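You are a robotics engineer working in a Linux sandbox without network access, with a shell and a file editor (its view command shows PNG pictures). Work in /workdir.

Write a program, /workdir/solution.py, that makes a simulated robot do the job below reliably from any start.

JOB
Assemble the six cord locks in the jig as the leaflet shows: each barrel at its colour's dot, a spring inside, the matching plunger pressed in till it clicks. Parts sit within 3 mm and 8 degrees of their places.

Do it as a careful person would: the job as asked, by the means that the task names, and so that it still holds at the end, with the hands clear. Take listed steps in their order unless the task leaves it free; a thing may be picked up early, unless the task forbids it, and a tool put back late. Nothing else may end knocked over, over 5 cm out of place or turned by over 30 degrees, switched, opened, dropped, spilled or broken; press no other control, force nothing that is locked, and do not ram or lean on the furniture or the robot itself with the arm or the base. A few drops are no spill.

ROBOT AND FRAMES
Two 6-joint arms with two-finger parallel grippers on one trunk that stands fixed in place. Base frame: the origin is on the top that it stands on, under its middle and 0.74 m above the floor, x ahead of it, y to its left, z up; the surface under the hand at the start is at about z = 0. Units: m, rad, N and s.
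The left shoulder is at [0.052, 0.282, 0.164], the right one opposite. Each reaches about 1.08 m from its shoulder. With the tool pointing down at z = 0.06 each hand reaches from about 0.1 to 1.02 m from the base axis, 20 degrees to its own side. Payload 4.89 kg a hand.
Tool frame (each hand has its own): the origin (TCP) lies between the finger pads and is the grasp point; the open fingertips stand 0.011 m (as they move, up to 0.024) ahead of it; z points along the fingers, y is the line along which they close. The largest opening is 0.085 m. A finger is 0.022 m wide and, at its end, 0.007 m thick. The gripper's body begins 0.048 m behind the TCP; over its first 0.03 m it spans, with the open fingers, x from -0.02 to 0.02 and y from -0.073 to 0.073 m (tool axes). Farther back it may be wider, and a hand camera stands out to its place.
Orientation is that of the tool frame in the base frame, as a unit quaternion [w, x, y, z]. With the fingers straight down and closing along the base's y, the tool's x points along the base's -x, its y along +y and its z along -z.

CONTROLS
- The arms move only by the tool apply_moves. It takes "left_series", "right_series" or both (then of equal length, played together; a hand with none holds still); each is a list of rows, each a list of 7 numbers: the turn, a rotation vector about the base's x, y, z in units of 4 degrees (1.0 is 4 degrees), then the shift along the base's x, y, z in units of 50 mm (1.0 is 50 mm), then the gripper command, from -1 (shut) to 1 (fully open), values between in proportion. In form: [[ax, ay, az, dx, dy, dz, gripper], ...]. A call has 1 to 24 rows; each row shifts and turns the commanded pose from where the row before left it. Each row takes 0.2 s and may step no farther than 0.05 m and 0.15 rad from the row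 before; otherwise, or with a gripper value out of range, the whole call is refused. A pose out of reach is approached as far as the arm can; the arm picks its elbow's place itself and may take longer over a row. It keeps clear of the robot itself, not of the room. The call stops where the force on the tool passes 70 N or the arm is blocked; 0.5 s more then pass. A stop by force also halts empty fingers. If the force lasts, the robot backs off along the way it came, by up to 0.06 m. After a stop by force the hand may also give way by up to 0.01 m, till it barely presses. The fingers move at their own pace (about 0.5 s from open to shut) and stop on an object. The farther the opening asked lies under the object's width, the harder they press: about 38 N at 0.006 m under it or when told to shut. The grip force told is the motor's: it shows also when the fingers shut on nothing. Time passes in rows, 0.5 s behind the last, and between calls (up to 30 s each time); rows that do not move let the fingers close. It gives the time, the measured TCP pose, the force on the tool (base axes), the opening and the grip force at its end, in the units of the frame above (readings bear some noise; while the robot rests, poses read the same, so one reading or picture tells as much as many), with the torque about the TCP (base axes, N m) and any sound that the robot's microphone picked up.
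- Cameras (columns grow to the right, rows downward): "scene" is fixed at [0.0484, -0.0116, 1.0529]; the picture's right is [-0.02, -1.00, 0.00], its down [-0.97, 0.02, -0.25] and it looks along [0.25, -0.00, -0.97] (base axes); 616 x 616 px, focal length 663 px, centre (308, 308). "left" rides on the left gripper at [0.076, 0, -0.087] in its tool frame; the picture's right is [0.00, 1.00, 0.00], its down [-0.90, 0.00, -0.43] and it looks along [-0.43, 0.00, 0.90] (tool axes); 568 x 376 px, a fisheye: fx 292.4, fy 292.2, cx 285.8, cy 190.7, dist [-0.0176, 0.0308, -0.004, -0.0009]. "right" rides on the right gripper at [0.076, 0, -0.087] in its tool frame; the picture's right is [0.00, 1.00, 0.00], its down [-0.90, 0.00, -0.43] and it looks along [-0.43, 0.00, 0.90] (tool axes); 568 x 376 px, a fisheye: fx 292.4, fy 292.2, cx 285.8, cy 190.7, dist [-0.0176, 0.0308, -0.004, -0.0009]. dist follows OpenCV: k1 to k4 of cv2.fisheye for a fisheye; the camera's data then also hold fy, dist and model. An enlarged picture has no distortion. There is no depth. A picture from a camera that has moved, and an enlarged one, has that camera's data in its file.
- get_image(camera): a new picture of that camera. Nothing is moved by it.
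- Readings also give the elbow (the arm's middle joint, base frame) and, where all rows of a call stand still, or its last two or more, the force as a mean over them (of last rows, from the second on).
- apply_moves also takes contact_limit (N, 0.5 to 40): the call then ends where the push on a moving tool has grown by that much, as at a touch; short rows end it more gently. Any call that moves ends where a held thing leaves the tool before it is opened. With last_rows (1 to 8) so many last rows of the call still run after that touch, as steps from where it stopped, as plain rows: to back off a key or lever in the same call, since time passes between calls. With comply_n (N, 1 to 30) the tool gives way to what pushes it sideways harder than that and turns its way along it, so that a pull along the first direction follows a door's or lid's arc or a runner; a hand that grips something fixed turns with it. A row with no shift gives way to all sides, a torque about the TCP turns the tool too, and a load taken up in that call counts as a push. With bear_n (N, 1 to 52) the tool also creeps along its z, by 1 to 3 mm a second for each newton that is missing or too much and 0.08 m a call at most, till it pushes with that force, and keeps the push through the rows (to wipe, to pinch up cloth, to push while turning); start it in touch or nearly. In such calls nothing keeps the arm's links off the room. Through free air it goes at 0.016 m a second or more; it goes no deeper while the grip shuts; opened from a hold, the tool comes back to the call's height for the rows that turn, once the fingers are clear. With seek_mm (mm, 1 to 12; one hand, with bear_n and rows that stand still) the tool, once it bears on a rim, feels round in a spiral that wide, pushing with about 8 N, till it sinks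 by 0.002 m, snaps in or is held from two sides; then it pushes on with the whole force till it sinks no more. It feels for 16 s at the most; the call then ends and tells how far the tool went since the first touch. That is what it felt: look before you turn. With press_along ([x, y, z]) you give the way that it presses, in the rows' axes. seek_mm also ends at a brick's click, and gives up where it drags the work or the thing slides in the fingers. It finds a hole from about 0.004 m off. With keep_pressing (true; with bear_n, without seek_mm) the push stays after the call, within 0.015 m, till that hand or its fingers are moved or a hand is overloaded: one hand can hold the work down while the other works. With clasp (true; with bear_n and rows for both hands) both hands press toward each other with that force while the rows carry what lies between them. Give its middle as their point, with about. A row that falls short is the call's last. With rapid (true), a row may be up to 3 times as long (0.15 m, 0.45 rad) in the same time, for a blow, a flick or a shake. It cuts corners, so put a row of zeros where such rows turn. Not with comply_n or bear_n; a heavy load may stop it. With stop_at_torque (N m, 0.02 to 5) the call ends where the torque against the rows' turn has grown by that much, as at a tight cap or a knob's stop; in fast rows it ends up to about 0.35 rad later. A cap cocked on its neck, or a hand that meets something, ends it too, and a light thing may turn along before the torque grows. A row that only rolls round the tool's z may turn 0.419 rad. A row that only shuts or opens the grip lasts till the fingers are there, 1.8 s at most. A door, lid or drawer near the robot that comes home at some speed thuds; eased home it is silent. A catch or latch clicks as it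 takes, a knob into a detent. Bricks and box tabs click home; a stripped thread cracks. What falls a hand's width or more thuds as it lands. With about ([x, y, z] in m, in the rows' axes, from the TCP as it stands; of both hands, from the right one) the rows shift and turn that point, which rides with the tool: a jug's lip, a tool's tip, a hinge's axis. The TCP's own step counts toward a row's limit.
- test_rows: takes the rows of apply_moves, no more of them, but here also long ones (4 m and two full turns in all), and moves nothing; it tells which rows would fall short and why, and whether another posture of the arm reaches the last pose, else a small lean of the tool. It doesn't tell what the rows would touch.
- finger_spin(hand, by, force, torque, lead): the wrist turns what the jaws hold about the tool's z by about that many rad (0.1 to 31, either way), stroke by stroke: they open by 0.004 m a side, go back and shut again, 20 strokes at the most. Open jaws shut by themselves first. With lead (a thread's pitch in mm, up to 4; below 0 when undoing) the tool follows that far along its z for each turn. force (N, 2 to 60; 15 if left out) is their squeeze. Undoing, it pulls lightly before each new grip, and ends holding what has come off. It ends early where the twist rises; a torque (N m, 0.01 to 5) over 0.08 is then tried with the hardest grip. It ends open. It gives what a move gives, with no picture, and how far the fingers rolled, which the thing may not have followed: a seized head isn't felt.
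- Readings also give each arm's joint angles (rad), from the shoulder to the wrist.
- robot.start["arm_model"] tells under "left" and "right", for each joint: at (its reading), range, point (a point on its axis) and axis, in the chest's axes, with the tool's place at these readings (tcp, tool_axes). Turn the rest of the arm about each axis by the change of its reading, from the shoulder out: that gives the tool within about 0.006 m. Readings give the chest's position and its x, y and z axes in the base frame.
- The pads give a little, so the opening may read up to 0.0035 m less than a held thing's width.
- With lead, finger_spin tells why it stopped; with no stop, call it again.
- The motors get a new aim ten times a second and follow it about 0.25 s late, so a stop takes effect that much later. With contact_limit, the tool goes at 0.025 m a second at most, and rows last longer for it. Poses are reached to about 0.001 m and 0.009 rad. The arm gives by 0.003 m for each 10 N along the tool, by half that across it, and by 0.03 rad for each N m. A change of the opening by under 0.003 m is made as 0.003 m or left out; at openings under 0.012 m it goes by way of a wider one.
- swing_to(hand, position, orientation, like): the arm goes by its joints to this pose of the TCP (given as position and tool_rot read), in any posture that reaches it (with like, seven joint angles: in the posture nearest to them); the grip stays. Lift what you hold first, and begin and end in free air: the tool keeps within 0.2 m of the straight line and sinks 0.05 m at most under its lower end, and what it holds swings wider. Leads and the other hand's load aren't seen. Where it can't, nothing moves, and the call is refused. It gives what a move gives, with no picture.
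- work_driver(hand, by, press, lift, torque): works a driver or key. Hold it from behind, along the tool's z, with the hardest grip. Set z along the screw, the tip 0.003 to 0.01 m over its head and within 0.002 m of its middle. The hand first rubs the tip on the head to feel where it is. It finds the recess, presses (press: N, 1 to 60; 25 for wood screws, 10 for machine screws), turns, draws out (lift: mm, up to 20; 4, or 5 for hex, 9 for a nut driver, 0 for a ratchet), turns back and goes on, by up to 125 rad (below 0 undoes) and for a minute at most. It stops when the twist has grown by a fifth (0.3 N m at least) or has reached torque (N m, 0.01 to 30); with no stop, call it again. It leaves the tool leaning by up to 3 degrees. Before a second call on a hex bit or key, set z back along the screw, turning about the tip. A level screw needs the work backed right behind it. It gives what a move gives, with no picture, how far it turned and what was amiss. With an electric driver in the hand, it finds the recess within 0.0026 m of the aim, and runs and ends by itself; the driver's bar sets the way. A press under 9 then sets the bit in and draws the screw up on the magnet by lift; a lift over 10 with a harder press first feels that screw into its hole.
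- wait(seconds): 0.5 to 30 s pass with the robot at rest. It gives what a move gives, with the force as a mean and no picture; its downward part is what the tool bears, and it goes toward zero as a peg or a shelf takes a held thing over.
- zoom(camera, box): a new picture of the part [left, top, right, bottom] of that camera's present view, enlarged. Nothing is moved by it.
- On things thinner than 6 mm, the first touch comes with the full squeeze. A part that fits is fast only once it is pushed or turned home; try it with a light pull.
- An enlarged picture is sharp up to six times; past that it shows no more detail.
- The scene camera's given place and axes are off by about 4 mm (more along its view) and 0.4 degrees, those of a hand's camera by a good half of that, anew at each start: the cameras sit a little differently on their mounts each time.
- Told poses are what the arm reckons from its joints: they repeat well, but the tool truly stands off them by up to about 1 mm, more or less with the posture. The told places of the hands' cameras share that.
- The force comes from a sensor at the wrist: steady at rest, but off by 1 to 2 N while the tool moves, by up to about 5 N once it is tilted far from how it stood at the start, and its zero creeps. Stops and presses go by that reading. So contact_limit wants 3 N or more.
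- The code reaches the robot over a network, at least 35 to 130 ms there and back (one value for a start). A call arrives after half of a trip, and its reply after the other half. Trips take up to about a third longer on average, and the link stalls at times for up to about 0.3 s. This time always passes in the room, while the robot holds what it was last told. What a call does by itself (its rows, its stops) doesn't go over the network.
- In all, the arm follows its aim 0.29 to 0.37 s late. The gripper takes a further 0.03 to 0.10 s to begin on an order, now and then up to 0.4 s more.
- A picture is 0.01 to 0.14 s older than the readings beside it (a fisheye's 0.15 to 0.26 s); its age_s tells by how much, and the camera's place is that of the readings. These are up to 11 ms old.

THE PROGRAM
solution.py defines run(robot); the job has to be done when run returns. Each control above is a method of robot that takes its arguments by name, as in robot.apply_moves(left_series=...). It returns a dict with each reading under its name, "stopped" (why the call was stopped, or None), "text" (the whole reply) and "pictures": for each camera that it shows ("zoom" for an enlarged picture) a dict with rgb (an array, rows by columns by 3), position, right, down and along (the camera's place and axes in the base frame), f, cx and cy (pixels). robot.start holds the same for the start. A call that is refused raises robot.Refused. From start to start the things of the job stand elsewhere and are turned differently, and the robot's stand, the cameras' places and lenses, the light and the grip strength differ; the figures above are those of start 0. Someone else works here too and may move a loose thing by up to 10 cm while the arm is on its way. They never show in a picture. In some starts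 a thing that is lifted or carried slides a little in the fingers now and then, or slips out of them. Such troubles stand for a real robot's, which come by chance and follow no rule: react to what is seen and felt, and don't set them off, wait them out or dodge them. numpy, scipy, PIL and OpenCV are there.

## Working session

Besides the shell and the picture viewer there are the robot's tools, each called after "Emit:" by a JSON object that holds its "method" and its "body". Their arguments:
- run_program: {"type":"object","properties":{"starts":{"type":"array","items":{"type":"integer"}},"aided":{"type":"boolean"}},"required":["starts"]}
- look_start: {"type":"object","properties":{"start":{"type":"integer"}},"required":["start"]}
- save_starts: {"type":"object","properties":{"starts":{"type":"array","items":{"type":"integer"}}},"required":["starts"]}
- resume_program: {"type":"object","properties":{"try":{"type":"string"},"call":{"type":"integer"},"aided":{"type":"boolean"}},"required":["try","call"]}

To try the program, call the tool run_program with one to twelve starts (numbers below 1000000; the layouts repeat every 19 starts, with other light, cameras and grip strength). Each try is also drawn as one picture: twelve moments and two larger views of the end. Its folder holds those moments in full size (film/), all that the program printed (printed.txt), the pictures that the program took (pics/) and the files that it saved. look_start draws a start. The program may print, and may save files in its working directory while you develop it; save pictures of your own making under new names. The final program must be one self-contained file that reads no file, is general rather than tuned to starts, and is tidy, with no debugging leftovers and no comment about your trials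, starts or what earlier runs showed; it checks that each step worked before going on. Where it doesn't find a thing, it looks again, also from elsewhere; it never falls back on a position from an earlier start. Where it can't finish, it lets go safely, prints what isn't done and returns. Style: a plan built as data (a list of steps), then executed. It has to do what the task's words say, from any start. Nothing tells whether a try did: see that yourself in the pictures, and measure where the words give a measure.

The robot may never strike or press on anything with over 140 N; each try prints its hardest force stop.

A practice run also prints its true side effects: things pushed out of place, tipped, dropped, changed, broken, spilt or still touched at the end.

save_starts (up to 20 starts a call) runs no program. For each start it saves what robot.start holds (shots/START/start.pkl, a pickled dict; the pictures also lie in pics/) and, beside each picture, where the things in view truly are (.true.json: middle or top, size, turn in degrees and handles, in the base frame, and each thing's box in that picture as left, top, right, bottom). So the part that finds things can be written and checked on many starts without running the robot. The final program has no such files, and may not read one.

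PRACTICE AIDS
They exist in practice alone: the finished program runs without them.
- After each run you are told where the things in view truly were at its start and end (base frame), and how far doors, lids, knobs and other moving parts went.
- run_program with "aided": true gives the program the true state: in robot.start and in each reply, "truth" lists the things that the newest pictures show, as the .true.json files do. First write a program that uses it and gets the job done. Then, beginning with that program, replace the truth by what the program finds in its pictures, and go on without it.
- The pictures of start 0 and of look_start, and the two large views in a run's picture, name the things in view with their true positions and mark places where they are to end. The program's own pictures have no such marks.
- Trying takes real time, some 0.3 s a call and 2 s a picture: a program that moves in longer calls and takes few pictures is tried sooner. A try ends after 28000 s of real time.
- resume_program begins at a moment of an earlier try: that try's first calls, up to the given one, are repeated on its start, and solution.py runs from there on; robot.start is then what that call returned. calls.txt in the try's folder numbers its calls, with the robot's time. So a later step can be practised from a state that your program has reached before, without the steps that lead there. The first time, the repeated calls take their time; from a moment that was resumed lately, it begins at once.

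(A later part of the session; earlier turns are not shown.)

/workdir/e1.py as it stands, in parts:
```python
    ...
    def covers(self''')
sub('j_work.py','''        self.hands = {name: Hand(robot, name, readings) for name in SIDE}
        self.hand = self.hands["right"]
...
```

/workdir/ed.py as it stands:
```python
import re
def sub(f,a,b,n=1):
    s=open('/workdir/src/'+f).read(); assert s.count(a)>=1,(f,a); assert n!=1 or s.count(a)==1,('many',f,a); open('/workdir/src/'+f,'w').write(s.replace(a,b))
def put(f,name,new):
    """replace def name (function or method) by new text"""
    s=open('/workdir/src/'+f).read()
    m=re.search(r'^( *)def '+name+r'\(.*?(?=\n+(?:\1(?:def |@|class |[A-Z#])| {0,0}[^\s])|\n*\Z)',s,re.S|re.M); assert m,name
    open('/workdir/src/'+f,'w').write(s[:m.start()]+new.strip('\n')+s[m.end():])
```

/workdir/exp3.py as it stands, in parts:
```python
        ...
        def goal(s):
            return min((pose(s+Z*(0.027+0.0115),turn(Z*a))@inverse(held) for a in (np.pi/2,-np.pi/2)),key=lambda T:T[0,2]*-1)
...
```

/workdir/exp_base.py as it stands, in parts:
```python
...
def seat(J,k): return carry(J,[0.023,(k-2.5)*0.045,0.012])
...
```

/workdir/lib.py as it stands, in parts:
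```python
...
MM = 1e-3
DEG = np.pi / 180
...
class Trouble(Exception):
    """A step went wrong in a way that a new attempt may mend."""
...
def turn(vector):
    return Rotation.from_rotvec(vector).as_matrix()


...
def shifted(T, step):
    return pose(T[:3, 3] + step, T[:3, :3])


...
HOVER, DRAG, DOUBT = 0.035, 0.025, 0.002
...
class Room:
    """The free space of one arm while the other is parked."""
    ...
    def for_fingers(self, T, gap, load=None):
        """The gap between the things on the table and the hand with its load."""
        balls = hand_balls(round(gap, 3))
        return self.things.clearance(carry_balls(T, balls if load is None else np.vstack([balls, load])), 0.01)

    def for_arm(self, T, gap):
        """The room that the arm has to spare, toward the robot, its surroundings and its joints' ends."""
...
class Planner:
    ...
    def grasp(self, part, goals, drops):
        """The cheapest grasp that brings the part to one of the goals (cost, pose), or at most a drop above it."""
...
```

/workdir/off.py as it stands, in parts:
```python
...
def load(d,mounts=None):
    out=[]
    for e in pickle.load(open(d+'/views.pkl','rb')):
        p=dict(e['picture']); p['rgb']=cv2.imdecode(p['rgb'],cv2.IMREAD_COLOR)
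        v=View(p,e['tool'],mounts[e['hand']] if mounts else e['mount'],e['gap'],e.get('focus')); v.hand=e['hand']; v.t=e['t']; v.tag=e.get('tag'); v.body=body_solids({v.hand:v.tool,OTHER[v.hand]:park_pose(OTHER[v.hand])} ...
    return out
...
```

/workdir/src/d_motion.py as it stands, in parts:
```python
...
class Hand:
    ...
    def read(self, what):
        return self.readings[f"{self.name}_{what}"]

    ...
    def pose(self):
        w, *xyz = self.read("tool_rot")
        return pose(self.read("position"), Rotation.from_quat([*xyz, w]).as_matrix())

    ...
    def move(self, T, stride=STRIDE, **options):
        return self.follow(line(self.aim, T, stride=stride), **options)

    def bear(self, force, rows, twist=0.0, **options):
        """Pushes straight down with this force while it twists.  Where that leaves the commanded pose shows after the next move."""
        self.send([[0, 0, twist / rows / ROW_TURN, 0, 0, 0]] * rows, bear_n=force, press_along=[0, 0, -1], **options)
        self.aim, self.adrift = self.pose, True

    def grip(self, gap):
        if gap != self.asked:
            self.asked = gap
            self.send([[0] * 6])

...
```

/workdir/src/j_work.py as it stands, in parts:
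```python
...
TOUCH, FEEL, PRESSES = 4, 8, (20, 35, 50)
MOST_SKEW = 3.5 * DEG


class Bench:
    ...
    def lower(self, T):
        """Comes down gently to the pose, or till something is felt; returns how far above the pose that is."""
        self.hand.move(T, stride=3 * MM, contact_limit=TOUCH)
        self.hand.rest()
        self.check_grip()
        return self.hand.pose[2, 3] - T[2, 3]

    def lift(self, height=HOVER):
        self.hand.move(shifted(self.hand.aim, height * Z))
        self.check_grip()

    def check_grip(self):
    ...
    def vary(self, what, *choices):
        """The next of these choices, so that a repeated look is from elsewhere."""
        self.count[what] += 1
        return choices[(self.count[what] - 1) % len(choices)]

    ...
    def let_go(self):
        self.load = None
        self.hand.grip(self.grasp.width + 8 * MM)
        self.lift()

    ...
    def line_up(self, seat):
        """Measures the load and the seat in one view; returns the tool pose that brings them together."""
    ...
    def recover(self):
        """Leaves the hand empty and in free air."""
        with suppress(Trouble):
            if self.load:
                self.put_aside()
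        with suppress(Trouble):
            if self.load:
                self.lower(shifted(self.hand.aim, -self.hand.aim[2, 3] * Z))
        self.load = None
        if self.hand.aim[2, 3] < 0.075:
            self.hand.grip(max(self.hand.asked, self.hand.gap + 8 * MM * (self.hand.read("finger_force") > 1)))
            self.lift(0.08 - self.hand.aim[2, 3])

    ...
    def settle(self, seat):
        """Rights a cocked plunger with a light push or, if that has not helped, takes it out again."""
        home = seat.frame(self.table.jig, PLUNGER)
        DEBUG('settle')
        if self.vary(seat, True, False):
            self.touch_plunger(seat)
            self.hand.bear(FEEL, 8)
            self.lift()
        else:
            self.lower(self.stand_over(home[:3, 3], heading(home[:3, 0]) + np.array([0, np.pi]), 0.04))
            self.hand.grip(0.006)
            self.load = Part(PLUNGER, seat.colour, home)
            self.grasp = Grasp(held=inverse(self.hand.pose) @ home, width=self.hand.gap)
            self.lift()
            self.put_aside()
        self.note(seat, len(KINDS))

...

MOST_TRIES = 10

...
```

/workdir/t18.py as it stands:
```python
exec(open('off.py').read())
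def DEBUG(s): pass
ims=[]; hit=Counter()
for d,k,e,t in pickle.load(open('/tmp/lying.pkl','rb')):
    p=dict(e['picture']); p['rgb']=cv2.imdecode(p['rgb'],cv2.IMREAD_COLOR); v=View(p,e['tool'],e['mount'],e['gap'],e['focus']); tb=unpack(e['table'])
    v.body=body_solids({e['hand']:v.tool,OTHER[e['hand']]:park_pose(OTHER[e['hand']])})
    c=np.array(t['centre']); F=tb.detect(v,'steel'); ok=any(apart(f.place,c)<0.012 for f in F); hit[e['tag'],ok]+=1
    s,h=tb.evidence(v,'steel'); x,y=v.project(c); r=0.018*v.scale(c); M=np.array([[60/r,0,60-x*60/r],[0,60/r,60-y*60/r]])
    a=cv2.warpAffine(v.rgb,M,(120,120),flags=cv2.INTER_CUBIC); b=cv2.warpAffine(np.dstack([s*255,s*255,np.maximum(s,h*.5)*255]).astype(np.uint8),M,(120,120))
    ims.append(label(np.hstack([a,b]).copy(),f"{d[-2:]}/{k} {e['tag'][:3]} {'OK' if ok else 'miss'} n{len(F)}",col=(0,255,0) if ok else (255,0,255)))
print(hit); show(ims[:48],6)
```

Emit:
{"method": "run_program", "body": {"starts": [48,50,55], "aided": true}}

```text
start 48: the program ran to its end; ended at 571 s after 428 calls; force stops 0; side effects: none; picture: runs/031_start48/film.png
truly, at the start (base frame, m): red barrel middle [0.278, 0.257, 0.018], turned -83.0 degrees; small spring middle [0.214, 0.136, 0.008], turned 92.0 degrees; red barrel middle [0.235, 0.303, 0.018], turned -105.0 degrees; blue barrel middle [0.232, 0.213, 0.018], turned -88.0 degrees; small spring middle [0.254, -0.179, 0.008], turned 108.0 degrees; blue barrel middle [0.279, 0.302, 0.018], turned -71.0 degrees; yellow barrel middle [0.233, 0.258, 0.018], turned -97.0 degrees; small spring middle [0.233, -0.234, 0.008], turned 64.0 degrees; yellow barrel middle [0.277, 0.212, 0.018], turned -80.0 degrees; red plunger middle [0.217, -0.374, 0.017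], turned -85.0 degrees; red plunger middle [0.265, -0.415, 0.017], turned -85.0 degrees; blue plunger middle [0.367, -0.175, 0.007], turned -14.0 degrees; blue plunger middle [0.262, -0.37, 0.017], turned -85.0 degrees; yellow plunger middle [0.384, -0.349, 0.007], turned 73.0 degrees; leaflet middle [0.517, -0.083, 0.133], turned -87.0 degrees; plunger holder middle [0.239, -0.372, 0.008], turned -85.0 degrees
truly, at the end (base frame, m): red barrel middle [0.278, 0.257, 0.018], turned -83.0 degrees; red barrel middle [0.235, 0.303, 0.018], turned -105.0 degrees; blue barrel middle [0.238, -0.062, 0.007], turned 158.0 degrees; blue barrel middle [0.28, 0.302, 0.018], turned -71.0 degrees; small spring middle [0.284, -0.081, 0.016], turned 56.0 degrees; yellow barrel middle [0.233, 0.258, 0.018], turned -97.0 degrees; yellow barrel middle [0.277, 0.212, 0.018], turned -80.0 degrees; red plunger middle [0.217, -0.374, 0.017], turned -85.0 degrees; red plunger middle [0.265, -0.415, 0.017], turned -85.0 degrees; blue plunger middle [0.367, -0.175, 0.007], turned -14.0 degrees; blue plunger middle [0.292, -0.109, 0.027], turned 162.0 degrees; yellow plunger middle [0.22, -0.419, 0.017], turned -85.0 degrees; yellow plunger middle [0.384, -0.349, 0.007], turned 73.0 degrees
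set the plunger in seat 3: it does not sit in its seat
set the plunger in seat 3: it is not in the fingers
set the plunger in seat 3: it is not in the fingers
set the plunger in seat 3: it is not in the fingers
set the plunger in seat 3: it is not in the fingers
Not done: set the plunger in seat 3

start 50: the program ran to its end; ended at 448 s after 342 calls; force stops 0; side effects: none; picture: runs/031_start50/film.png
truly, at the start (base frame, m): red barrel middle [0.268, 0.324, 0.018], turned -83.0 degrees; small spring middle [0.177, 0.158, 0.008], turned 32.0 degrees; red barrel middle [0.223, 0.369, 0.018], turned -105.0 degrees; small spring middle [0.183, 0.089, 0.008], turned 138.0 degrees; blue barrel middle [0.222, 0.28, 0.018], turned -88.0 degrees; small spring middle [0.093, 0.0, 0.008], turned -70.0 degrees; blue barrel middle [0.268, 0.369, 0.018], turned -71.0 degrees; small spring middle [0.188, -0.009, 0.008], turned 12.0 degrees; yellow barrel middle [0.223, 0.325, 0.018], turned -97.0 degrees; yellow barrel middle [0.267, 0.279, 0.018], turned -80.0 degrees; small spring middle [0.278, -0.022, 0.008], turned 164.0 degrees; red plunger middle [0.325, -0.398, 0.007], turned 164.0 degrees; blue plunger middle [0.311, -0.063, 0.007], turned 112.0 degrees; blue plunger middle [0.25, -0.321, 0.007], turned -151.0 degrees; yellow plunger middle [0.342, -0.109, 0.007], turned -60.0 degrees; leaflet middle [0.483, 0.048, 0.133], turned -86.0 degrees
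truly, at the end (base frame, m): red barrel middle [0.268, 0.324, 0.018], turned -83.0 degrees; red barrel middle [0.223, 0.369, 0.018], turned -105.0 degrees; blue barrel middle [0.245, -0.003, 0.026], turned 89.0 degrees; blue barrel middle [0.268, 0.369, 0.018], turned -71.0 degrees; yellow barrel middle [0.223, 0.325, 0.018], turned -97.0 degrees; yellow barrel middle [0.267, 0.279, 0.018], turned -80.0 degrees; red plunger middle [0.117, -0.243, 0.017], turned -119.0 degrees; red plunger middle [0.325, -0.398, 0.007], turned 164.0 degrees; blue plunger middle [0.311, -0.063, 0.007], turned 112.0 degrees; blue plunger middle [0.245, -0.002, 0.043], turned -89.0 degrees; yellow plunger middle [0.095, -0.283, 0.017], turned -119.0 degrees; yellow plunger middle [0.342, -0.109, 0.007], turned -60.0 degrees
All six cord locks are assembled.

start 55: the program ran to its end; ended at 1159 s after 900 calls; force stops 0; side effects: none; picture: runs/031_start55/film.png
truly, at the start (base frame, m): red barrel middle [0.267, 0.322, 0.018], turned -82.0 degrees; red barrel middle [0.222, 0.367, 0.018], turned -104.0 degrees; blue barrel middle [0.222, 0.277, 0.018], turned -87.0 degrees; blue barrel middle [0.267, 0.367, 0.018], turned -70.0 degrees; yellow barrel middle [0.222, 0.322, 0.018], turned -96.0 degrees; small spring middle [0.331, 0.032, 0.008], turned 39.0 degrees; yellow barrel middle [0.267, 0.277, 0.018], turned -79.0 degrees; red plunger middle [0.202, -0.321, 0.017], turned -63.0 degrees; red plunger middle [0.262, -0.341, 0.017], turned -63.0 degrees; blue plunger middle [0.182, -0.126, 0.007], turned 76.0 degrees; blue plunger middle [0.242, -0.301, 0.017], turned -63.0 degrees; yellow plunger middle [0.222, -0.361, 0.017], turned -63.0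 degrees; yellow plunger middle [0.394, -0.167, 0.007], turned 161.0 degrees; leaflet middle [0.512, 0.135, 0.133], turned -77.0 degrees; barrel tray middle [0.244, 0.322, 0.006], turned -90.0 degrees
truly, at the end (base frame, m): red barrel middle [0.267, 0.322, 0.018], turned -82.0 degrees; red barrel middle [0.222, 0.367, 0.018], turned -104.0 degrees; small spring middle [0.129, 0.159, 0.008], turned -42.0 degrees; blue barrel middle [0.225, -0.004, 0.01], turned -180.0 degrees; blue barrel middle [0.3, 0.0, 0.029], turned 128.0 degrees; small spring middle [0.201, 0.186, 0.008], turned 102.0 degrees; yellow barrel middle [0.222, 0.322, 0.018], turned -96.0 degrees; small spring middle [0.299, -0.001, 0.027], turned 146.0 degrees; yellow barrel middle [0.267, 0.277, 0.018], turned -79.0 degrees; red plunger middle [0.2, -0.322, 0.017], turned -64.0 degrees; red plunger middle [0.261, -0.342, 0.017], turned -64.0 degrees; blue plunger middle [0.28, 0.012, 0.021], turned 115.0 degrees; blue plunger middle [0.378, -0.012, 0.007], turned -169.0 degrees; yellow plunger middle [0.22, -0.362, 0.017], turned -63.0 degrees; yellow plunger middle [0.394, -0.167, 0.007], turned 161.0 degrees; spring holder middle [0.195, 0.02, 0.007], turned -90.0 degrees
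set the barrel in seat 3: it does not sit in its seat
set the barrel in seat 3: it is not in the fingers
set the plunger in seat 3: it does not sit in its seat
set the plunger in seat 3: it does not sit in its seat
set the plunger in seat 3: it is not in the fingers
aim[:3, :3])[0] + turned)
           ~~~~~~~~~~~~^^^^^^^^^^^^^^^^^^^^^^^^^^^^^^^^^^^^^^^^^^^^^^^^^^^^^^^^^^^^^^^^^^^^^^^^^^^^^^^^^^^
  File "solution.py", line 1519, in look_at
    return self.look(points)
           ~~~~~~~~~^^^^^^^^
  File "solution.py", line 1511, in look
    view = self.hand.look(points)
  File "solution.py", line 1963, in _logged
    v=_look(self,points); b=STATE['bench']; f=sys._getframe(1); names=[]
  File "solution.py", line 429, in look
    self.rest()
    ~~~~~~~~~^^
  File "solution.py", line 420, in rest
    self.take_in(self.robot.wait(seconds=0.5))
                 ~~~~~~~~~~~~~~~^^^^^^^^^^^^^
  File "solution.py", line 1951, in f
    if STATE['calls']>MAXCALLS or STATE.get('troubles',0)>MAXTROUBLES: raise RuntimeError('dev guard')
                                                                       ^^^^^^^^^^^^^^^^^^^^^^^^^^^^^^^
RuntimeError: dev guard
```

```bash
cd /workdir; for s in 48 50 55; do echo == $s; grep TRIAL runs/031_start$s/log.txt | sed -E 's/^\S+ \S+ \S+ TRIAL //' | head -24 | cut -c1-210; done
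```

```text
== 48
barrel w20 10/-1 plain y11 0,0 err-0 tilt0 : 7.6 [0.1 -0.1 z7.5 r6 k0 F9] [-0.0 -0.3 z7.7 r12 k0 F8] [-0.0 -0.2 z3.4 r-6 k0 F0] [0.5 -0.4 z-0.5 r-12 k0 F11] 7s
barrel w20 10/-1 comply y11 0,0 err-0 tilt0 : 6.8 [0.3 0.1 z7.2 r6 k0 F8] [0.3 -0.1 z7.6 r12 k0 F10] [0.3 0.1 z2.9 r-6 k0 F0] [0.2 -0.1 z-0.3 r-12 k0 F10] 7s
barrel w20 -12/-2 plain y-11 0,0 err-0 tilt0 : 6.9 [0.2 -0.2 z3.7 r6 k0 F1] [0.3 -0.5 z-0.3 r12 k0 F10] 3s
barrel w20 -12/-2 comply y-11 0,0 err-0 tilt0 : 7.0 [0.0 0.1 z3.7 r6 k0 F1] [0.7 -0.1 z-0.5 r12 k0 F10] 3s
barrel w20 -1/-2 plain y0 1.3,0 err-0 tilt0 : 6.5 [-0.5 -0.3 z1.6 r6 k0 F2] 2s
barrel w20 1/-3 comply y0 1.3,0 err-1 tilt1 : 7.2 [-0.6 0.5 z1.6 r6 k1 F1] 2s
barrel w20 2/-4 plain y0 0,-1.3 err-2 tilt1 : 7.2 [0.1 1.0 z2.8 r6 k0 F6] [0.2 1.1 z2.7 r12 k1 F6] [-0.2 1.1 z0.1 r-6 k1 F9] 6s
barrel w20 4/-4 comply y0 0,-1.3 err-2 tilt0 : 7.9 [0.0 1.2 z3.6 r6 k0 F5] [0.3 1.6 z2.9 r12 k0 F6] [-0.2 1.2 z-0.0 r-5 k0 F8] 6s
barrel w20 19/-4 plain y12 -1,0.5 err-4 tilt0 : 8.0 [0.4 -0.4 z7.9 r6 k0 F7] [0.5 -0.3 z8.1 r12 k0 F7] [0.4 -0.4 z6.7 r-6 k0 F6] [0.6 -0.2 z0.3 r-12 k0 F1] 7s
barrel w20 20/-4 comply y12 -1,0.5 err-3 tilt2 : 7.7 [0.3 -0.7 z7.7 r6 k0 F8] [0.3 -0.7 z7.9 r12 k0 F7] [-0.0 -0.7 z4.4 r-6 k0 F1] [0.2 -0.2 z0.2 r-12 k0 F6] 7s
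barrel w20 -6/-3 plain y-15 0.7,0.7 err-3 tilt2 : 8.1 [-1.0 -1.0 z6.9 r6 k0 F8] [-0.4 -0.6 z2.7 r12 k1 F2] [0.1 -1.0 z-0.1 r-6 k0 F7] 6s
barrel w20 -30/-4 comply y-15 0.7,0.7 err13 tilt1 : 7.9 [-0.3 -1.2 z6.7 r6 k0 F8] [-0.3 -1.2 z6.3 r12 k0 F7] [-0.5 -1.0 z6.8 r-6 k0 F7] [-0.5 -1.3 z7.0 r-12 k0 F9] 7s
plunger w15 -78/-0 plain y11 0,0 err-1 tilt0 : 4.6 [0.3 -0.0 z-0.1 r6 k0 F3] 2s
plunger w15 -72/-0 comply y11 0,0 err-5 tilt1 : 4.8 [0.1 -0.3 z4.6 r6 k0 F8] [-0.2 0.0 z4.8 r12 k0 F10] [-0.6 1.4 z-2.5 r-6 k0 F1] 6s
plunger w15 -90/-0 plain y-11 0,0 err-7 tilt26 : 0.1 0s
plunger w15 -91/0 comply y-11 0,0 err-5 tilt26 : 0.5 0s
plunger w15 -81/0 plain y0 1.3,0 err-3 tilt26 : -0.4 0s
plunger w15 -81/1 comply y0 1.3,0 err-2 tilt25 : 0.2 0s
plunger w15 -82/1 plain y0 0,-1.3 err-1 tilt25 : 0.3 0s
plunger w15 -81/1 comply y0 0,-1.3 err-1 tilt25 : 0.4 0s
plunger w15 -70/1 plain y12 -1,0.5 err-0 tilt25 : -0.0 0s
plunger w15 -70/1 comply y12 -1,0.5 err-0 tilt24 : -0.2 0s
plunger w15 -97/1 plain y-15 0.7,0.7 err-0 tilt24 : 0.2 0s
plunger w15 -98/2 comply y-15 0.7,0.7 err-0 tilt24 : -0.3 0s
== 50
barrel w20 11/-10 plain y11 0,0 err0 tilt0 : 6.8 [0.7 0.8 z7.2 r6 k0 F9] [0.7 0.8 z7.4 r12 k0 F8] [0.6 0.6 z3.9 r-6 k0 F0] [0.9 0.7 z-0.6 r-12 k0 F12] 7s
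barrel w20 12/-10 comply y11 0,0 err-1 tilt0 : 6.9 [0.7 0.9 z7.0 r6 k0 F8] [0.5 1.0 z7.2 r12 k0 F8] [0.3 0.5 z3.9 r-6 k0 F0] [0.3 0.6 z-0.7 r-12 k0 F11] 7s
barrel w20 -11/-10 plain y-11 0,0 err-1 tilt1 : 6.8 [0.6 0.2 z4.2 r6 k0 F0] [0.4 0.6 z-0.7 r12 k0 F11] 3s
barrel w20 -11/-10 comply y-11 0,0 err-1 tilt0 : 6.4 [0.5 0.8 z3.3 r6 k0 F1] [0.7 0.9 z-0.8 r12 k0 F11] 3s
barrel w20 -0/-10 plain y0 1.3,0 err0 tilt0 : 0.3 0s
barrel w20 0/-10 comply y0 1.3,0 err-1 tilt0 : 0.7 0s
barrel w20 1/-10 plain y0 0,-1.3 err-1 tilt0 : 6.1 [0.5 1.3 z0.4 r6 k0 F3] 2s
barrel w20 1/-10 comply y0 0,-1.3 err-1 tilt1 : 0.8 0s
barrel w20 13/-10 plain y12 -1,0.5 err-1 tilt1 : 9.1 [-0.1 0.8 z9.1 r6 k0 F8] [1.2 0.8 z8.1 r12 k0 F7] [1.7 -0.1 z4.8 r-6 k1 F2] [1.1 -0.2 z0.2 r-12 k0 F2] 7s
barrel w20 12/-10 comply y12 -1,0.5 err-1 tilt2 : 8.3 [1.7 0.1 z6.8 r6 k0 F8] [1.6 0.4 z7.0 r12 k0 F7] [1.7 -0.3 z3.8 r-6 k0 F0] [1.7 -0.3 z-0.8 r-12 k0 F11] 7s
barrel w20 -15/-10 plain y-15 0.7,0.7 err-1 tilt2 : 6.9 [0.0 -0.0 z6.3 r6 k0 F6] [0.1 -0.1 z2.7 r12 k0 F1] [-1.0 -0.2 z0.7 r-6 k0 F8] 6s
barrel w20 -33/-10 comply y-15 0.7,0.7 err13 tilt1 : 9.4 [-0.8 -0.4 z7.7 r6 k0 F6] [-0.8 -0.5 z7.3 r12 k0 F6] [-0.9 -0.6 z8.2 r-6 k0 F9] [-1.1 -0.6 z8.7 r-12 k1 F9] 7s
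plunger w20 -2/35 plain y11 0,0 err7 tilt1 : 0.3 0s
plunger w20 2/35 comply y11 0,0 err1 tilt1 : 0.4 0s
plunger w20 -19/35 plain y-11 0,0 err0 tilt1 : 5.5 [0.4 -0.0 z1.1 r6 k0 F0] 2s
plunger w20 -20/35 comply y-11 0,0 err0 tilt1 : 0.5 0s
plunger w20 -11/35 plain y0 1.3,0 err1 tilt1 : 0.3 0s
plunger w20 -9/35 comply y0 1.3,0 err-1 tilt1 : 0.4 0s
plunger w20 -11/35 plain y0 0,-1.3 err0 tilt1 : 0.1 0s
plunger w20 -10/35 comply y0 0,-1.3 err-1 tilt1 : 0.2 0s
plunger w20 2/35 plain y12 -1,0.5 err-1 tilt1 : 7.0 [0.3 -0.0 z4.8 r6 k0 F4] [0.4 0.4 z5.1 r12 k0 F6] [0.2 -0.1 z-1.4 r-6 k0 F2] 6s
plunger w20 10/35 comply y12 -1,0.5 err-6 tilt6 : 4.1 [0.5 0.7 z3.8 r6 k0 F9] [-0.0 0.5 z3.8 r12 k0 F9] [0.3 0.4 z3.6 r-6 k1 F7] [0.3 0.5 z3.4 r-12 k0 F7] 8s
plunger w20 -19/35 plain y-15 0.7,0.7 err-3 tilt8 : 4.4 [0.2 -0.1 z0.9 r6 k0 F1] 2s
plunger w20 -21/35 comply y-15 0.7,0.7 err-1 tilt8 : 2.7 [0.5 -0.3 z-1.1 r6 k0 F0] 2s
== 55
barrel w20 11/-10 plain y11 0,0 err-0 tilt0 : 7.0 [0.3 0.2 z5.9 r6 k1 F6] [-0.2 0.1 z5.2 r12 k0 F7] [0.1 0.1 z-1.5 r-6 k0 F10] 6s
barrel w20 25/-10 comply y11 0,0 err-10 tilt2 : 6.9 [0.8 0.6 z6.4 r6 k0 F7] [0.8 0.7 z6.6 r12 k0 F5] [0.6 0.1 z2.4 r-6 k1 F0] [1.0 0.0 z0.2 r-12 k1 F6] 7s
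barrel w20 8/-10 plain y-11 0,0 err-11 tilt3 : 6.1 [0.4 0.2 z0.8 r6 k0 F4] 2s
barrel w20 7/-10 comply y-11 0,0 err-7 tilt4 : 7.0 [0.6 0.3 z0.6 r6 k0 F0] 2s
barrel w20 16/-9 plain y0 1.3,0 err-4 tilt5 : 0.2 0s
barrel w20 17/-9 comply y0 1.3,0 err-3 tilt4 : 0.1 0s
barrel w20 17/-9 plain y0 0,-1.3 err-1 tilt3 : 6.6 [1.3 1.0 z2.2 r6 k0 F4] [0.9 1.4 z1.1 r12 k0 F8] 3s
barrel w20 26/-8 comply y0 0,-1.3 err-7 tilt2 : 5.7 [1.2 1.9 z1.0 r6 k0 F6] 2s
barrel w20 42/-8 plain y12 -1,0.5 err-7 tilt2 : 7.7 [1.6 0.1 z6.4 r6 k0 F8] [1.5 0.1 z6.6 r12 k1 F5] [1.7 -0.3 z5.8 r-6 k0 F7] [1.3 -0.2 z1.6 r-12 k0 F0] 7s
barrel w20 43/-8 comply y12 -1,0.5 err-5 tilt4 : 8.3 [1.8 0.4 z6.4 r6 k0 F8] [1.6 0.2 z6.2 r12 k0 F7] [1.2 -0.0 z1.9 r-6 k0 F-1] 6s
barrel w20 19/-7 plain y-15 0.7,0.7 err-7 tilt6 : 5.4 [-0.4 -0.6 z3.9 r6 k0 F7] [-0.6 -0.5 z1.5 r12 k0 F1] 3s
barrel w20 18/-7 comply y-15 0.7,0.7 err-6 tilt9 : 4.8 [-0.3 -0.5 z3.7 r6 k0 F5] [-0.4 -0.6 z2.5 r12 k0 F6] [0.3 -0.6 z1.2 r-6 k0 F10] 6s
barrel w20 14/-0 plain y11 0,0 err-2 tilt24 : 5.9 [1.3 0.3 z5.7 r6 k0 F8] [1.7 0.2 z5.6 r12 k0 F7] [1.5 -0.1 z5.3 r-6 k1 F7] [2.2 -0.3 z5.2 r-12 k0 F8] 7s
barrel w20 14/-0 comply y11 0,0 err-2 tilt24 : 5.8 [1.5 -0.0 z5.4 r6 k0 F7] [2.2 0.4 z5.3 r12 k0 F8] [2.8 -0.4 z4.6 r-6 k1 F10] [3.5 -0.6 z4.6 r-12 k0 F8] 7s
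barrel w20 -8/-0 plain y-11 0,0 err-2 tilt24 : 5.7 [0.4 0.4 z5.3 r6 k0 F8] [1.3 0.1 z5.3 r12 k0 F8] [2.1 -0.8 z5.2 r-6 k1 F9] [2.2 -1.0 z5.3 r-12 k0 F9] 7s
barrel w20 -8/-0 comply y-11 0,0 err-2 tilt23 : 5.4 [0.3 0.6 z5.3 r6 k0 F5] [1.1 0.1 z5.1 r12 k0 F8] [2.7 -0.3 z4.8 r-6 k1 F7] [3.0 -0.9 z4.7 r-12 k1 F6] 7s
barrel w20 3/-0 plain y0 1.3,0 err-2 tilt24 : 5.3 [0.7 0.2 z4.9 r6 k0 F8] [1.3 0.3 z4.7 r12 k0 F8] [2.5 -0.8 z4.4 r-6 k1 F9] [2.3 -0.7 z4.5 r-12 k0 F7] 7s
barrel w20 3/-0 comply y0 1.3,0 err-2 tilt24 : 5.2 [0.7 -0.0 z4.7 r6 k0 F8] [1.7 0.3 z4.6 r12 k0 F10] [3.5 -0.3 z3.8 r-6 k1 F7] [4.2 -0.2 z3.2 r-12 k1 F8] 7s
barrel w20 3/-0 plain y0 0,-1.3 err-2 tilt24 : 5.7 [0.3 0.3 z5.5 r6 k0 F6] [0.6 0.6 z5.4 r12 k0 F8] [1.7 -0.8 z5.6 r-6 k0 F9] [1.3 -0.6 z5.6 r-12 k0 F6] 7s
barrel w20 3/-0 comply y0 0,-1.3 err-2 tilt24 : 5.8 [0.2 -0.2 z5.6 r6 k0 F5] [0.5 0.2 z5.2 r12 k0 F8] [2.4 -0.2 z5.1 r-6 k1 F7] [3.1 -0.2 z4.8 r-12 k1 F7] 7s
barrel w20 15/-0 plain y12 -1,0.5 err-2 tilt24 : 5.6 [1.0 0.4 z5.7 r6 k0 F8] [1.4 0.5 z5.6 r12 k1 F8] [1.0 -0.9 z5.3 r-6 k0 F6] [1.4 -0.7 z5.3 r-12 k0 F7] 7s
barrel w20 15/-0 comply y12 -1,0.5 err-2 tilt24 : 5.6 [1.0 -0.3 z5.8 r6 k0 F8] [1.4 0.1 z5.7 r12 k0 F8] [1.8 -1.1 z5.1 r-6 k0 F7] [2.5 -1.2 z4.9 r-12 k0 F7] 7s
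barrel w20 -12/-0 plain y-15 0.7,0.7 err-2 tilt24 : 5.1 [1.6 -0.0 z4.4 r6 k0 F7] [1.9 -0.3 z4.3 r12 k0 F8] [2.2 -1.2 z4.3 r-6 k0 F9] [2.3 -1.4 z4.3 r-12 k1 F9] 7s
barrel w20 -7/-1 plain y11 0,0 err11 tilt0 : 0.8 0s
```

```bash
cd /workdir && grep -n "TRIAL" runs/031_start48/log.txt | tail -1; awk '/TRIAL/{n=NR} {a[NR]=$0} END{for(i=n+1;i<=NR;i++)print a[i]}' runs/031_start48/log.txt | grep -vE "^\S+ \S+ \S+ (top |seat |>> )" | sed -E 's/ +/ /g; s/\[ /[/g; s/set the //' | cut -c1-170 | head -60; grep -B8 -A6 "plunger w15 -72" runs/031_start48/log.txt | sed -E 's/ +/ /g' | cut -c1-170
```

```text
123:[414 v45 c322] TRIAL plunger w15 -98/2 comply y-15 0.7,0.7 err-0 tilt24 : -0.3 0s
[417 v46 c326] TRUE held blue plunger [0.4 -0.6 3. ] tilt 24 yaw -88.0
[417 v46 c326] held [0.2 -0. 0.5] [0. -0.1 -1. ] share 0.80
[421 v46 c329] lower short 0.5 of 8.0 at [0.4 0.1 0.5]
[426 v47 c334] TRUE blue plunger [292 -108 27] y163.0 t95
[426 v47 c334] content 2 blue holds 2 dark 4.44 ring 0.06 rim 30
[430 v48 c337] TRUE blue plunger [292 -108 27] y163.0 t95
[430 v48 c337] content 2 blue holds 2 dark 1.37 ring 0.03 rim 90
[430 v48 c337] !! plunger in seat 3: it does not sit in its seat
[430 v48 c337] settle
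[443 v49 c347] TRUE blue plunger [292 -109 27] y163.0 t94
[443 v49 c347] content 2 blue holds 2 dark 1.62 ring 0.04 rim 76
[448 v50 c350] TRUE blue plunger [292 -109 27] y163.0 t94
[448 v50 c350] content 2 blue holds 2 dark 2.25 ring 0.04 rim 53
[448 v50 c350] settle
[463 v50 c357] weak gap 6.4 asked 6.0 F 0.0
[463 v50 c357] !! plunger in seat 3: it is not in the fingers
[463 v50 c357] settle
[476 v51 c367] TRUE blue plunger [292 -109 27] y163.0 t94
[476 v51 c367] content 2 blue holds 2 dark 2.20 ring 0.12 rim 59
[480 v52 c370] TRUE blue plunger [292 -109 27] y163.0 t94
[480 v52 c370] content 2 blue holds 2 dark 3.20 ring 0.03 rim 20
[480 v52 c370] settle
[491 v52 c376] weak gap 6.0 asked 6.0 F 0.1
[491 v52 c376] !! plunger in seat 3: it is not in the fingers
[491 v52 c376] settle
[504 v53 c386] TRUE blue plunger [292 -109 27] y162.0 t94
[504 v53 c386] content 2 blue holds 2 dark 2.18 ring 0.13 rim 61
[508 v54 c389] TRUE blue plunger [292 -109 27] y162.0 t94
[508 v54 c389] content 2 blue holds 2 dark 1.82 ring 0.01 rim 43
[508 v54 c389] settle
[520 v54 c395] weak gap 6.0 asked 6.0 F 0.0
[520 v54 c395] !! plunger in seat 3: it is not in the fingers
[520 v54 c395] settle
[532 v55 c405] TRUE blue plunger [292 -109 27] y162.0 t94
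[532 v55 c405] content 2 blue holds 2 dark 2.18 ring 0.10 rim 63
[537 v56 c408] TRUE blue plunger [292 -109 27] y162.0 t94
[537 v56 c408] content 2 blue holds 2 dark 1.30 ring 0.01 rim 56
[537 v56 c408] settle
[548 v56 c414] weak gap 6.0 asked 6.0 F 0.1
[548 v56 c414] !! plunger in seat 3: it is not in the fingers
[548 v56 c414] settle
[560 v57 c424] TRUE blue plunger [292 -109 27] y162.0 t94
[560 v57 c424] content 2 blue holds 2 dark 2.18 ring 0.05 rim 59
[565 v58 c427] TRUE blue plunger [292 -109 27] y162.0 t94
[565 v58 c427] content 2 blue holds 2 dark 1.92 ring 0.02 rim 35
[571 v58 c428] !! Not done: plunger in seat 3
real 654 cpu 10
[313 v33 c232] grip gap 14.8 of 14.9 F 30.0 off [-0.3 0. -0. ]
[318 v34 c236] TRUE held blue plunger [0.4 0.4 0. ] tilt 0 yaw -91.0
[318 v34 c236] held [0.1 0. 0.6] [-0. 0.1 0.3] share 0.79
[318 v34 c236] seat [-0.8 -0.4 0. ] share 0.74
[323 v34 c240] TRIAL plunger w15 -78/-0 plain y11 0,0 err-1 tilt0 : 4.6 [0.3 -0.0 z-0.1 r6 k0 F3] 2s
[328 v35 c245] TRUE held blue plunger [ 0. -0.2 -0.8] tilt 1 yaw -95.0
[328 v35 c245] held [0.3 0. 1.2] [0. 0. 1.2] share 0.66
[328 v35 c245] seat [-1.2 -0.4 0. ] share 0.75
[338 v35 c251] TRIAL plunger w15 -72/-0 comply y11 0,0 err-5 tilt1 : 4.8 [0.1 -0.3 z4.6 r6 k0 F8] [-0.2 0.0 z4.8 r12 k0 F10] [-0.6 1.4 z-2.5 r-6 k0 F1] 6s
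[343 v36 c256] TRUE held blue plunger [-0.6 -0.6 6. ] tilt 26 yaw -97.0
[343 v36 c256] held [-0.6 0. -1.7] [ 0. -0.1 2.6] share 0.55
[343 v36 c256] seat [-0.9 -0.6 0. ] share 0.58
[347 v36 c259] TRIAL plunger w15 -90/-0 plain y-11 0,0 err-7 tilt26 : 0.1 0s
[350 v37 c263] TRUE held blue plunger [-0.3 0.5 4.1] tilt 26 yaw -95.0
[350 v37 c263] held [ 0.1 -0.1 -0.1] [ 0. -0.2 1.1] share 0.74
```

```bash
cd /workdir && grep -vE "^\S+ \S+ \S+ (top |seat |>> |TRIAL|held|TRUE held|content|refit|weak)" runs/031_start55/log.txt | sed -E 's/ +/ /g; s/\[ /[/g; s/set the //' | cut -c1-190 | sed -n '4,46p'; grep "TRIAL plunger" runs/031_start55/log.txt | sed -E 's/^\S+ \S+ \S+ TRIAL //' | head -12 | cut -c1-200
```

```text
[50 v14 c46] survey 10 views 18 parts racks 2 tray True lacking []
[50 v14 c46] blue barrel for 2 at [221.8 275.7 17.2] right c1.9 -180/-10>0/-10 
[71 v15 c57] grip gap 20.0 of 19.9 F 18.6 off [0.4 0. -0.8]
[231 v28 c183] lower short 4.5 of 10.0 at [0.4 0.1 4.5]
[237 v28 c184] sought at [0.9 1. 2.3]
[243 v29 c190] TRUE blue barrel [291 -3 30] y91.0 t23
[248 v30 c193] TRUE blue barrel [291 -3 30] y91.0 t23
[248 v30 c193] !! barrel in seat 3: it does not sit in its seat
[284 v40 c224] survey 10 views 18 parts racks 2 tray True lacking []
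[294 v42 c230] inspect blue barrel -> blue barrel [285.6 -1.9 25.2] axis [-0. -0. 10.] x [0.4 10. 0. ] q 0.95
[299 v43 c233] hollow 26 114
[299 v43 c233] blue barrel for 2 at [285.6 -1.9 25.2] left c0.7 178/0>0/-0 
[311 v44 c242] grip gap 20.0 of 19.9 F 18.4 off [-0.3 -0. 0.3]
[496 v55 c377] !! barrel in seat 3: it is not in the fingers
[536 v65 c408] survey 10 views 18 parts racks 2 tray True lacking []
[536 v65 c408] blue barrel for 2 at [267.2 365.8 17.2] right c1.6 -162/0>0/0 
[554 v66 c418] grip gap 20.0 of 19.9 F 18.2 off [-0.4 -0. 0.9]
[706 v79 c543] lower short 2.7 of 10.0 at [-0. -0.2 2.7]
[711 v79 c544] sought at [0.2 -1.2 -0.1]
[717 v80 c550] TRUE blue barrel [295 -3 26] y95.0 t0
[717 v80 c550] steel spring for 2 at [329.9 29.7 8. ] right c1.0 0/0>90/0 
[730 v81 c559] grip gap 7.6 of 8.0 F 31.7 off [0.3 0. 0.2]
[740 v82 c566] lower short -0.1 of 8.0 at [-0.1 0.5 -0.1]
[744 v83 c571] TRUE blue barrel [295 -3 26] y95.0 t0; small spring [295 -3 22] y125.0 t0
[744 v83 c571] blue plunger for 2 at [240.8 -301.4 16.5] left c1.5 -54/10>-90/10 
[762 v84 c581] grip gap 14.9 of 14.9 F 22.2 off [0.3 0. 0.6]
[879 v97 c688] lower short 0.7 of 8.0 at [-0.6 0.1 0.7]
[884 v98 c693] TRUE blue barrel [295 -2 26] y86.0 t0; blue plunger [295 1 45] y-94.0 t35
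[888 v99 c696] TRUE blue barrel [295 -2 26] y86.0 t0; blue plunger [295 1 45] y-94.0 t35
[888 v99 c696] !! plunger in seat 3: it does not sit in its seat
[888 v99 c696] settle
[900 v100 c706] TRUE blue barrel [295 -3 26] y87.0 t0; blue plunger [295 1 45] y-93.0 t35
[905 v101 c709] TRUE blue barrel [295 -3 26] y87.0 t0; blue plunger [295 1 45] y-93.0 t35
[905 v101 c709] settle
[924 v102 c723] TRUE blue barrel [295 -3 26] y87.0 t0; small spring [295 -3 22] y120.0 t0
[934 v103 c727] TRUE blue barrel [295 -3 26] y87.0 t0; small spring [295 -3 22] y120.0 t0
[950 v105 c734] inspect blue plunger -> blue plunger [182. -125.2 6.3] axis [9.5 -2.7 1.7] x [2.4 9.6 1.4] q 0.95
[950 v105 c734] blue plunger for 2 at [182. -125.2 6.3] right c2.5 -16/40>0/-40 
[969 v106 c744] grip gap 19.6 of 19.9 F 22.5 off [-0.2 -0. 1. ]
[1100 v119 c860] lower short 7.3 of 8.0 at [-0.6 0.4 7.3]
[1105 v119 c861] sought at [-3.5 1.4 -4.7]
[1111 v120 c867] TRUE blue barrel [300 0 29] y109.0 t54
[1116 v121 c870] TRUE blue barrel [300 0 29] y109.0 t54
plunger w15 -79/10 plain y11 0,0 err-0 tilt0 : -0.3 0s
plunger w15 -68/10 comply y11 0,0 err-9 tilt0 : 4.8 [-0.0 -0.0 z4.3 r6 k0 F9] [-0.1 -0.1 z4.7 r12 k0 F8] [-0.1 0.2 z-2.9 r-6 k0 F1] 6s
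plunger w15 -89/10 plain y-11 0,0 err-8 tilt2 : 3.4 [0.3 -0.2 z-2.6 r6 k0 F3] 2s
plunger w15 -92/10 comply y-11 0,0 err-5 tilt3 : 2.9 [0.4 -0.6 z-2.2 r6 k0 F6] 2s
plunger w15 -81/10 plain y0 1.3,0 err-4 tilt3 : 0.7 0s
plunger w15 -81/10 comply y0 1.3,0 err-4 tilt3 : 0.4 0s
plunger w15 -82/9 plain y0 0,-1.3 err-4 tilt3 : -0.4 0s
plunger w15 -82/9 comply y0 0,-1.3 err-4 tilt3 : 0.1 0s
plunger w15 -70/9 plain y12 -1,0.5 err-4 tilt3 : 2.1 [1.1 -0.6 z1.3 r5 k0 F8] 2s
plunger w15 -66/9 comply y12 -1,0.5 err-7 tilt5 : 2.1 [1.1 -0.5 z1.7 r5 k0 F8] 2s
plunger w15 -94/9 plain y-15 0.7,0.7 err-6 tilt7 : 2.5 [-0.0 0.2 z-2.7 r6 k0 F2] 2s
plunger w15 -100/9 comply y-15 0.7,0.7 err-1 tilt9 : 2.1 [0.2 0.4 z-1.7 r6 k0 F4] 2s
```

```bash
cd /workdir && cat > /tmp/e3.py <<'E'
exec(open('/workdir/ed.py').read())
put('j_work.py','insert','''
    def twist_in(self, level):
        """Turns the load to and fro under a light push till it sinks; returns how far above the level the tool stays."""
        hand, room = self.hand, Room(self.table, self.hand.name)
        start, turned = hand.pose, 0.0
        axis = (start @ self.grasp.held)[:3, 3]
        for angle in TWISTS:
            T = pose(axis, turn(Z * angle)) @ shifted(start, -axis)
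            if room.for_fingers(T, hand.gap) > MM and room.for_arm(T, hand.gap) > -0.01:
                hand.bear(FEEL, 3 + int(abs(angle - turned) / (3 * DEG)), angle - turned, about=(axis - hand.pose[:3, 3]).tolist())
                turned = angle
                self.check_grip()
                DEBUG(f'twist {angle / DEG:.0f} short {(hand.pose[2, 3] - level) * 1000:.1f}')
                if hand.pose[2, 3] < start[2, 3] - 1.5 * MM and self.lower_to(level) < MOST_SHORT:
                    break
        return hand.pose[2, 3] - level

    def insert(self, seat):
        """Sets the load into the seat.  Where twisting has failed before, the hand also feels round for the mouth."""
        kind, tool = self.load.kind, self.line_up(seat)
        self.hand.move(shifted(tool, (kind.mouth + kind.half[2] + 5 * MM - self.grasp.goal[2, 3]) * Z))
        short = self.lower(tool)
        DEBUG(f'lower short {short * 1000:.1f} of 0 at {(self.hand.pose - tool)[:3, 3] * 1000}')
        if short > MOST_SHORT and not seat.clicked:
            short = self.twist_in(tool[2, 3])
            DEBUG(f'twisted to {(self.hand.pose - tool)[:3, 3] * 1000}')
        if short > MOST_SHORT and not seat.clicked and (spiral := self.vary((seat, kind), 0, 4, 6)):
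            self.hand.bear(FEEL, 2, seek_mm=spiral)
            short = self.lower_to(tool[2, 3])
            DEBUG(f'sought at {(self.hand.pose - tool)[:3, 3] * 1000}')
        if short > MOST_SHORT and not seat.clicked:
            self.lift()
            raise Trouble("it does not go in")
        self.let_go()
''')
sub('j_work.py','''    def lift(self, height=HOVER):''','''    def lower_to(self, level):
        return self.lower(shifted(self.hand.aim, (level - self.hand.aim[2, 3]) * Z))

    def lift(self, height=HOVER):''')
sub('j_work.py','''self.lower(shifted(self.hand.aim, -self.hand.aim[2, 3] * Z))''','''self.lower_to(0)''')
sub('j_work.py','''MOST_SKEW = 3.5 * DEG
''','''TWISTS = np.array([6, -6, 12, -12, 18, -18, 0]) * DEG
MOST_SHORT, MOST_SKEW = 2.5 * MM, 3.5 * DEG
''')
sub('j_work.py','''            self.hand.grip(0.006)
            self.load = Part''','''            self.hand.grip(6 * MM)
            if self.hand.gap < 8 * MM:
                seat.holds, seat.cocked = (), False
                raise Trouble("no plunger stands in the seat")
            self.load = Part''')
sub('j_work.py','MOST_TRIES = 10','MOST_TRIES = 16')
E
python3 /tmp/e3.py; ls /tmp/lying.pkl && time python3 t18.py
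```

```text
/tmp/lying.pkl
Counter({('search', False): 21, ('survey', False): 19, ('search', True): 5, ('survey', True): 4})
real	0m6.610s
user	0m6.356s
sys	0m0.136s
```

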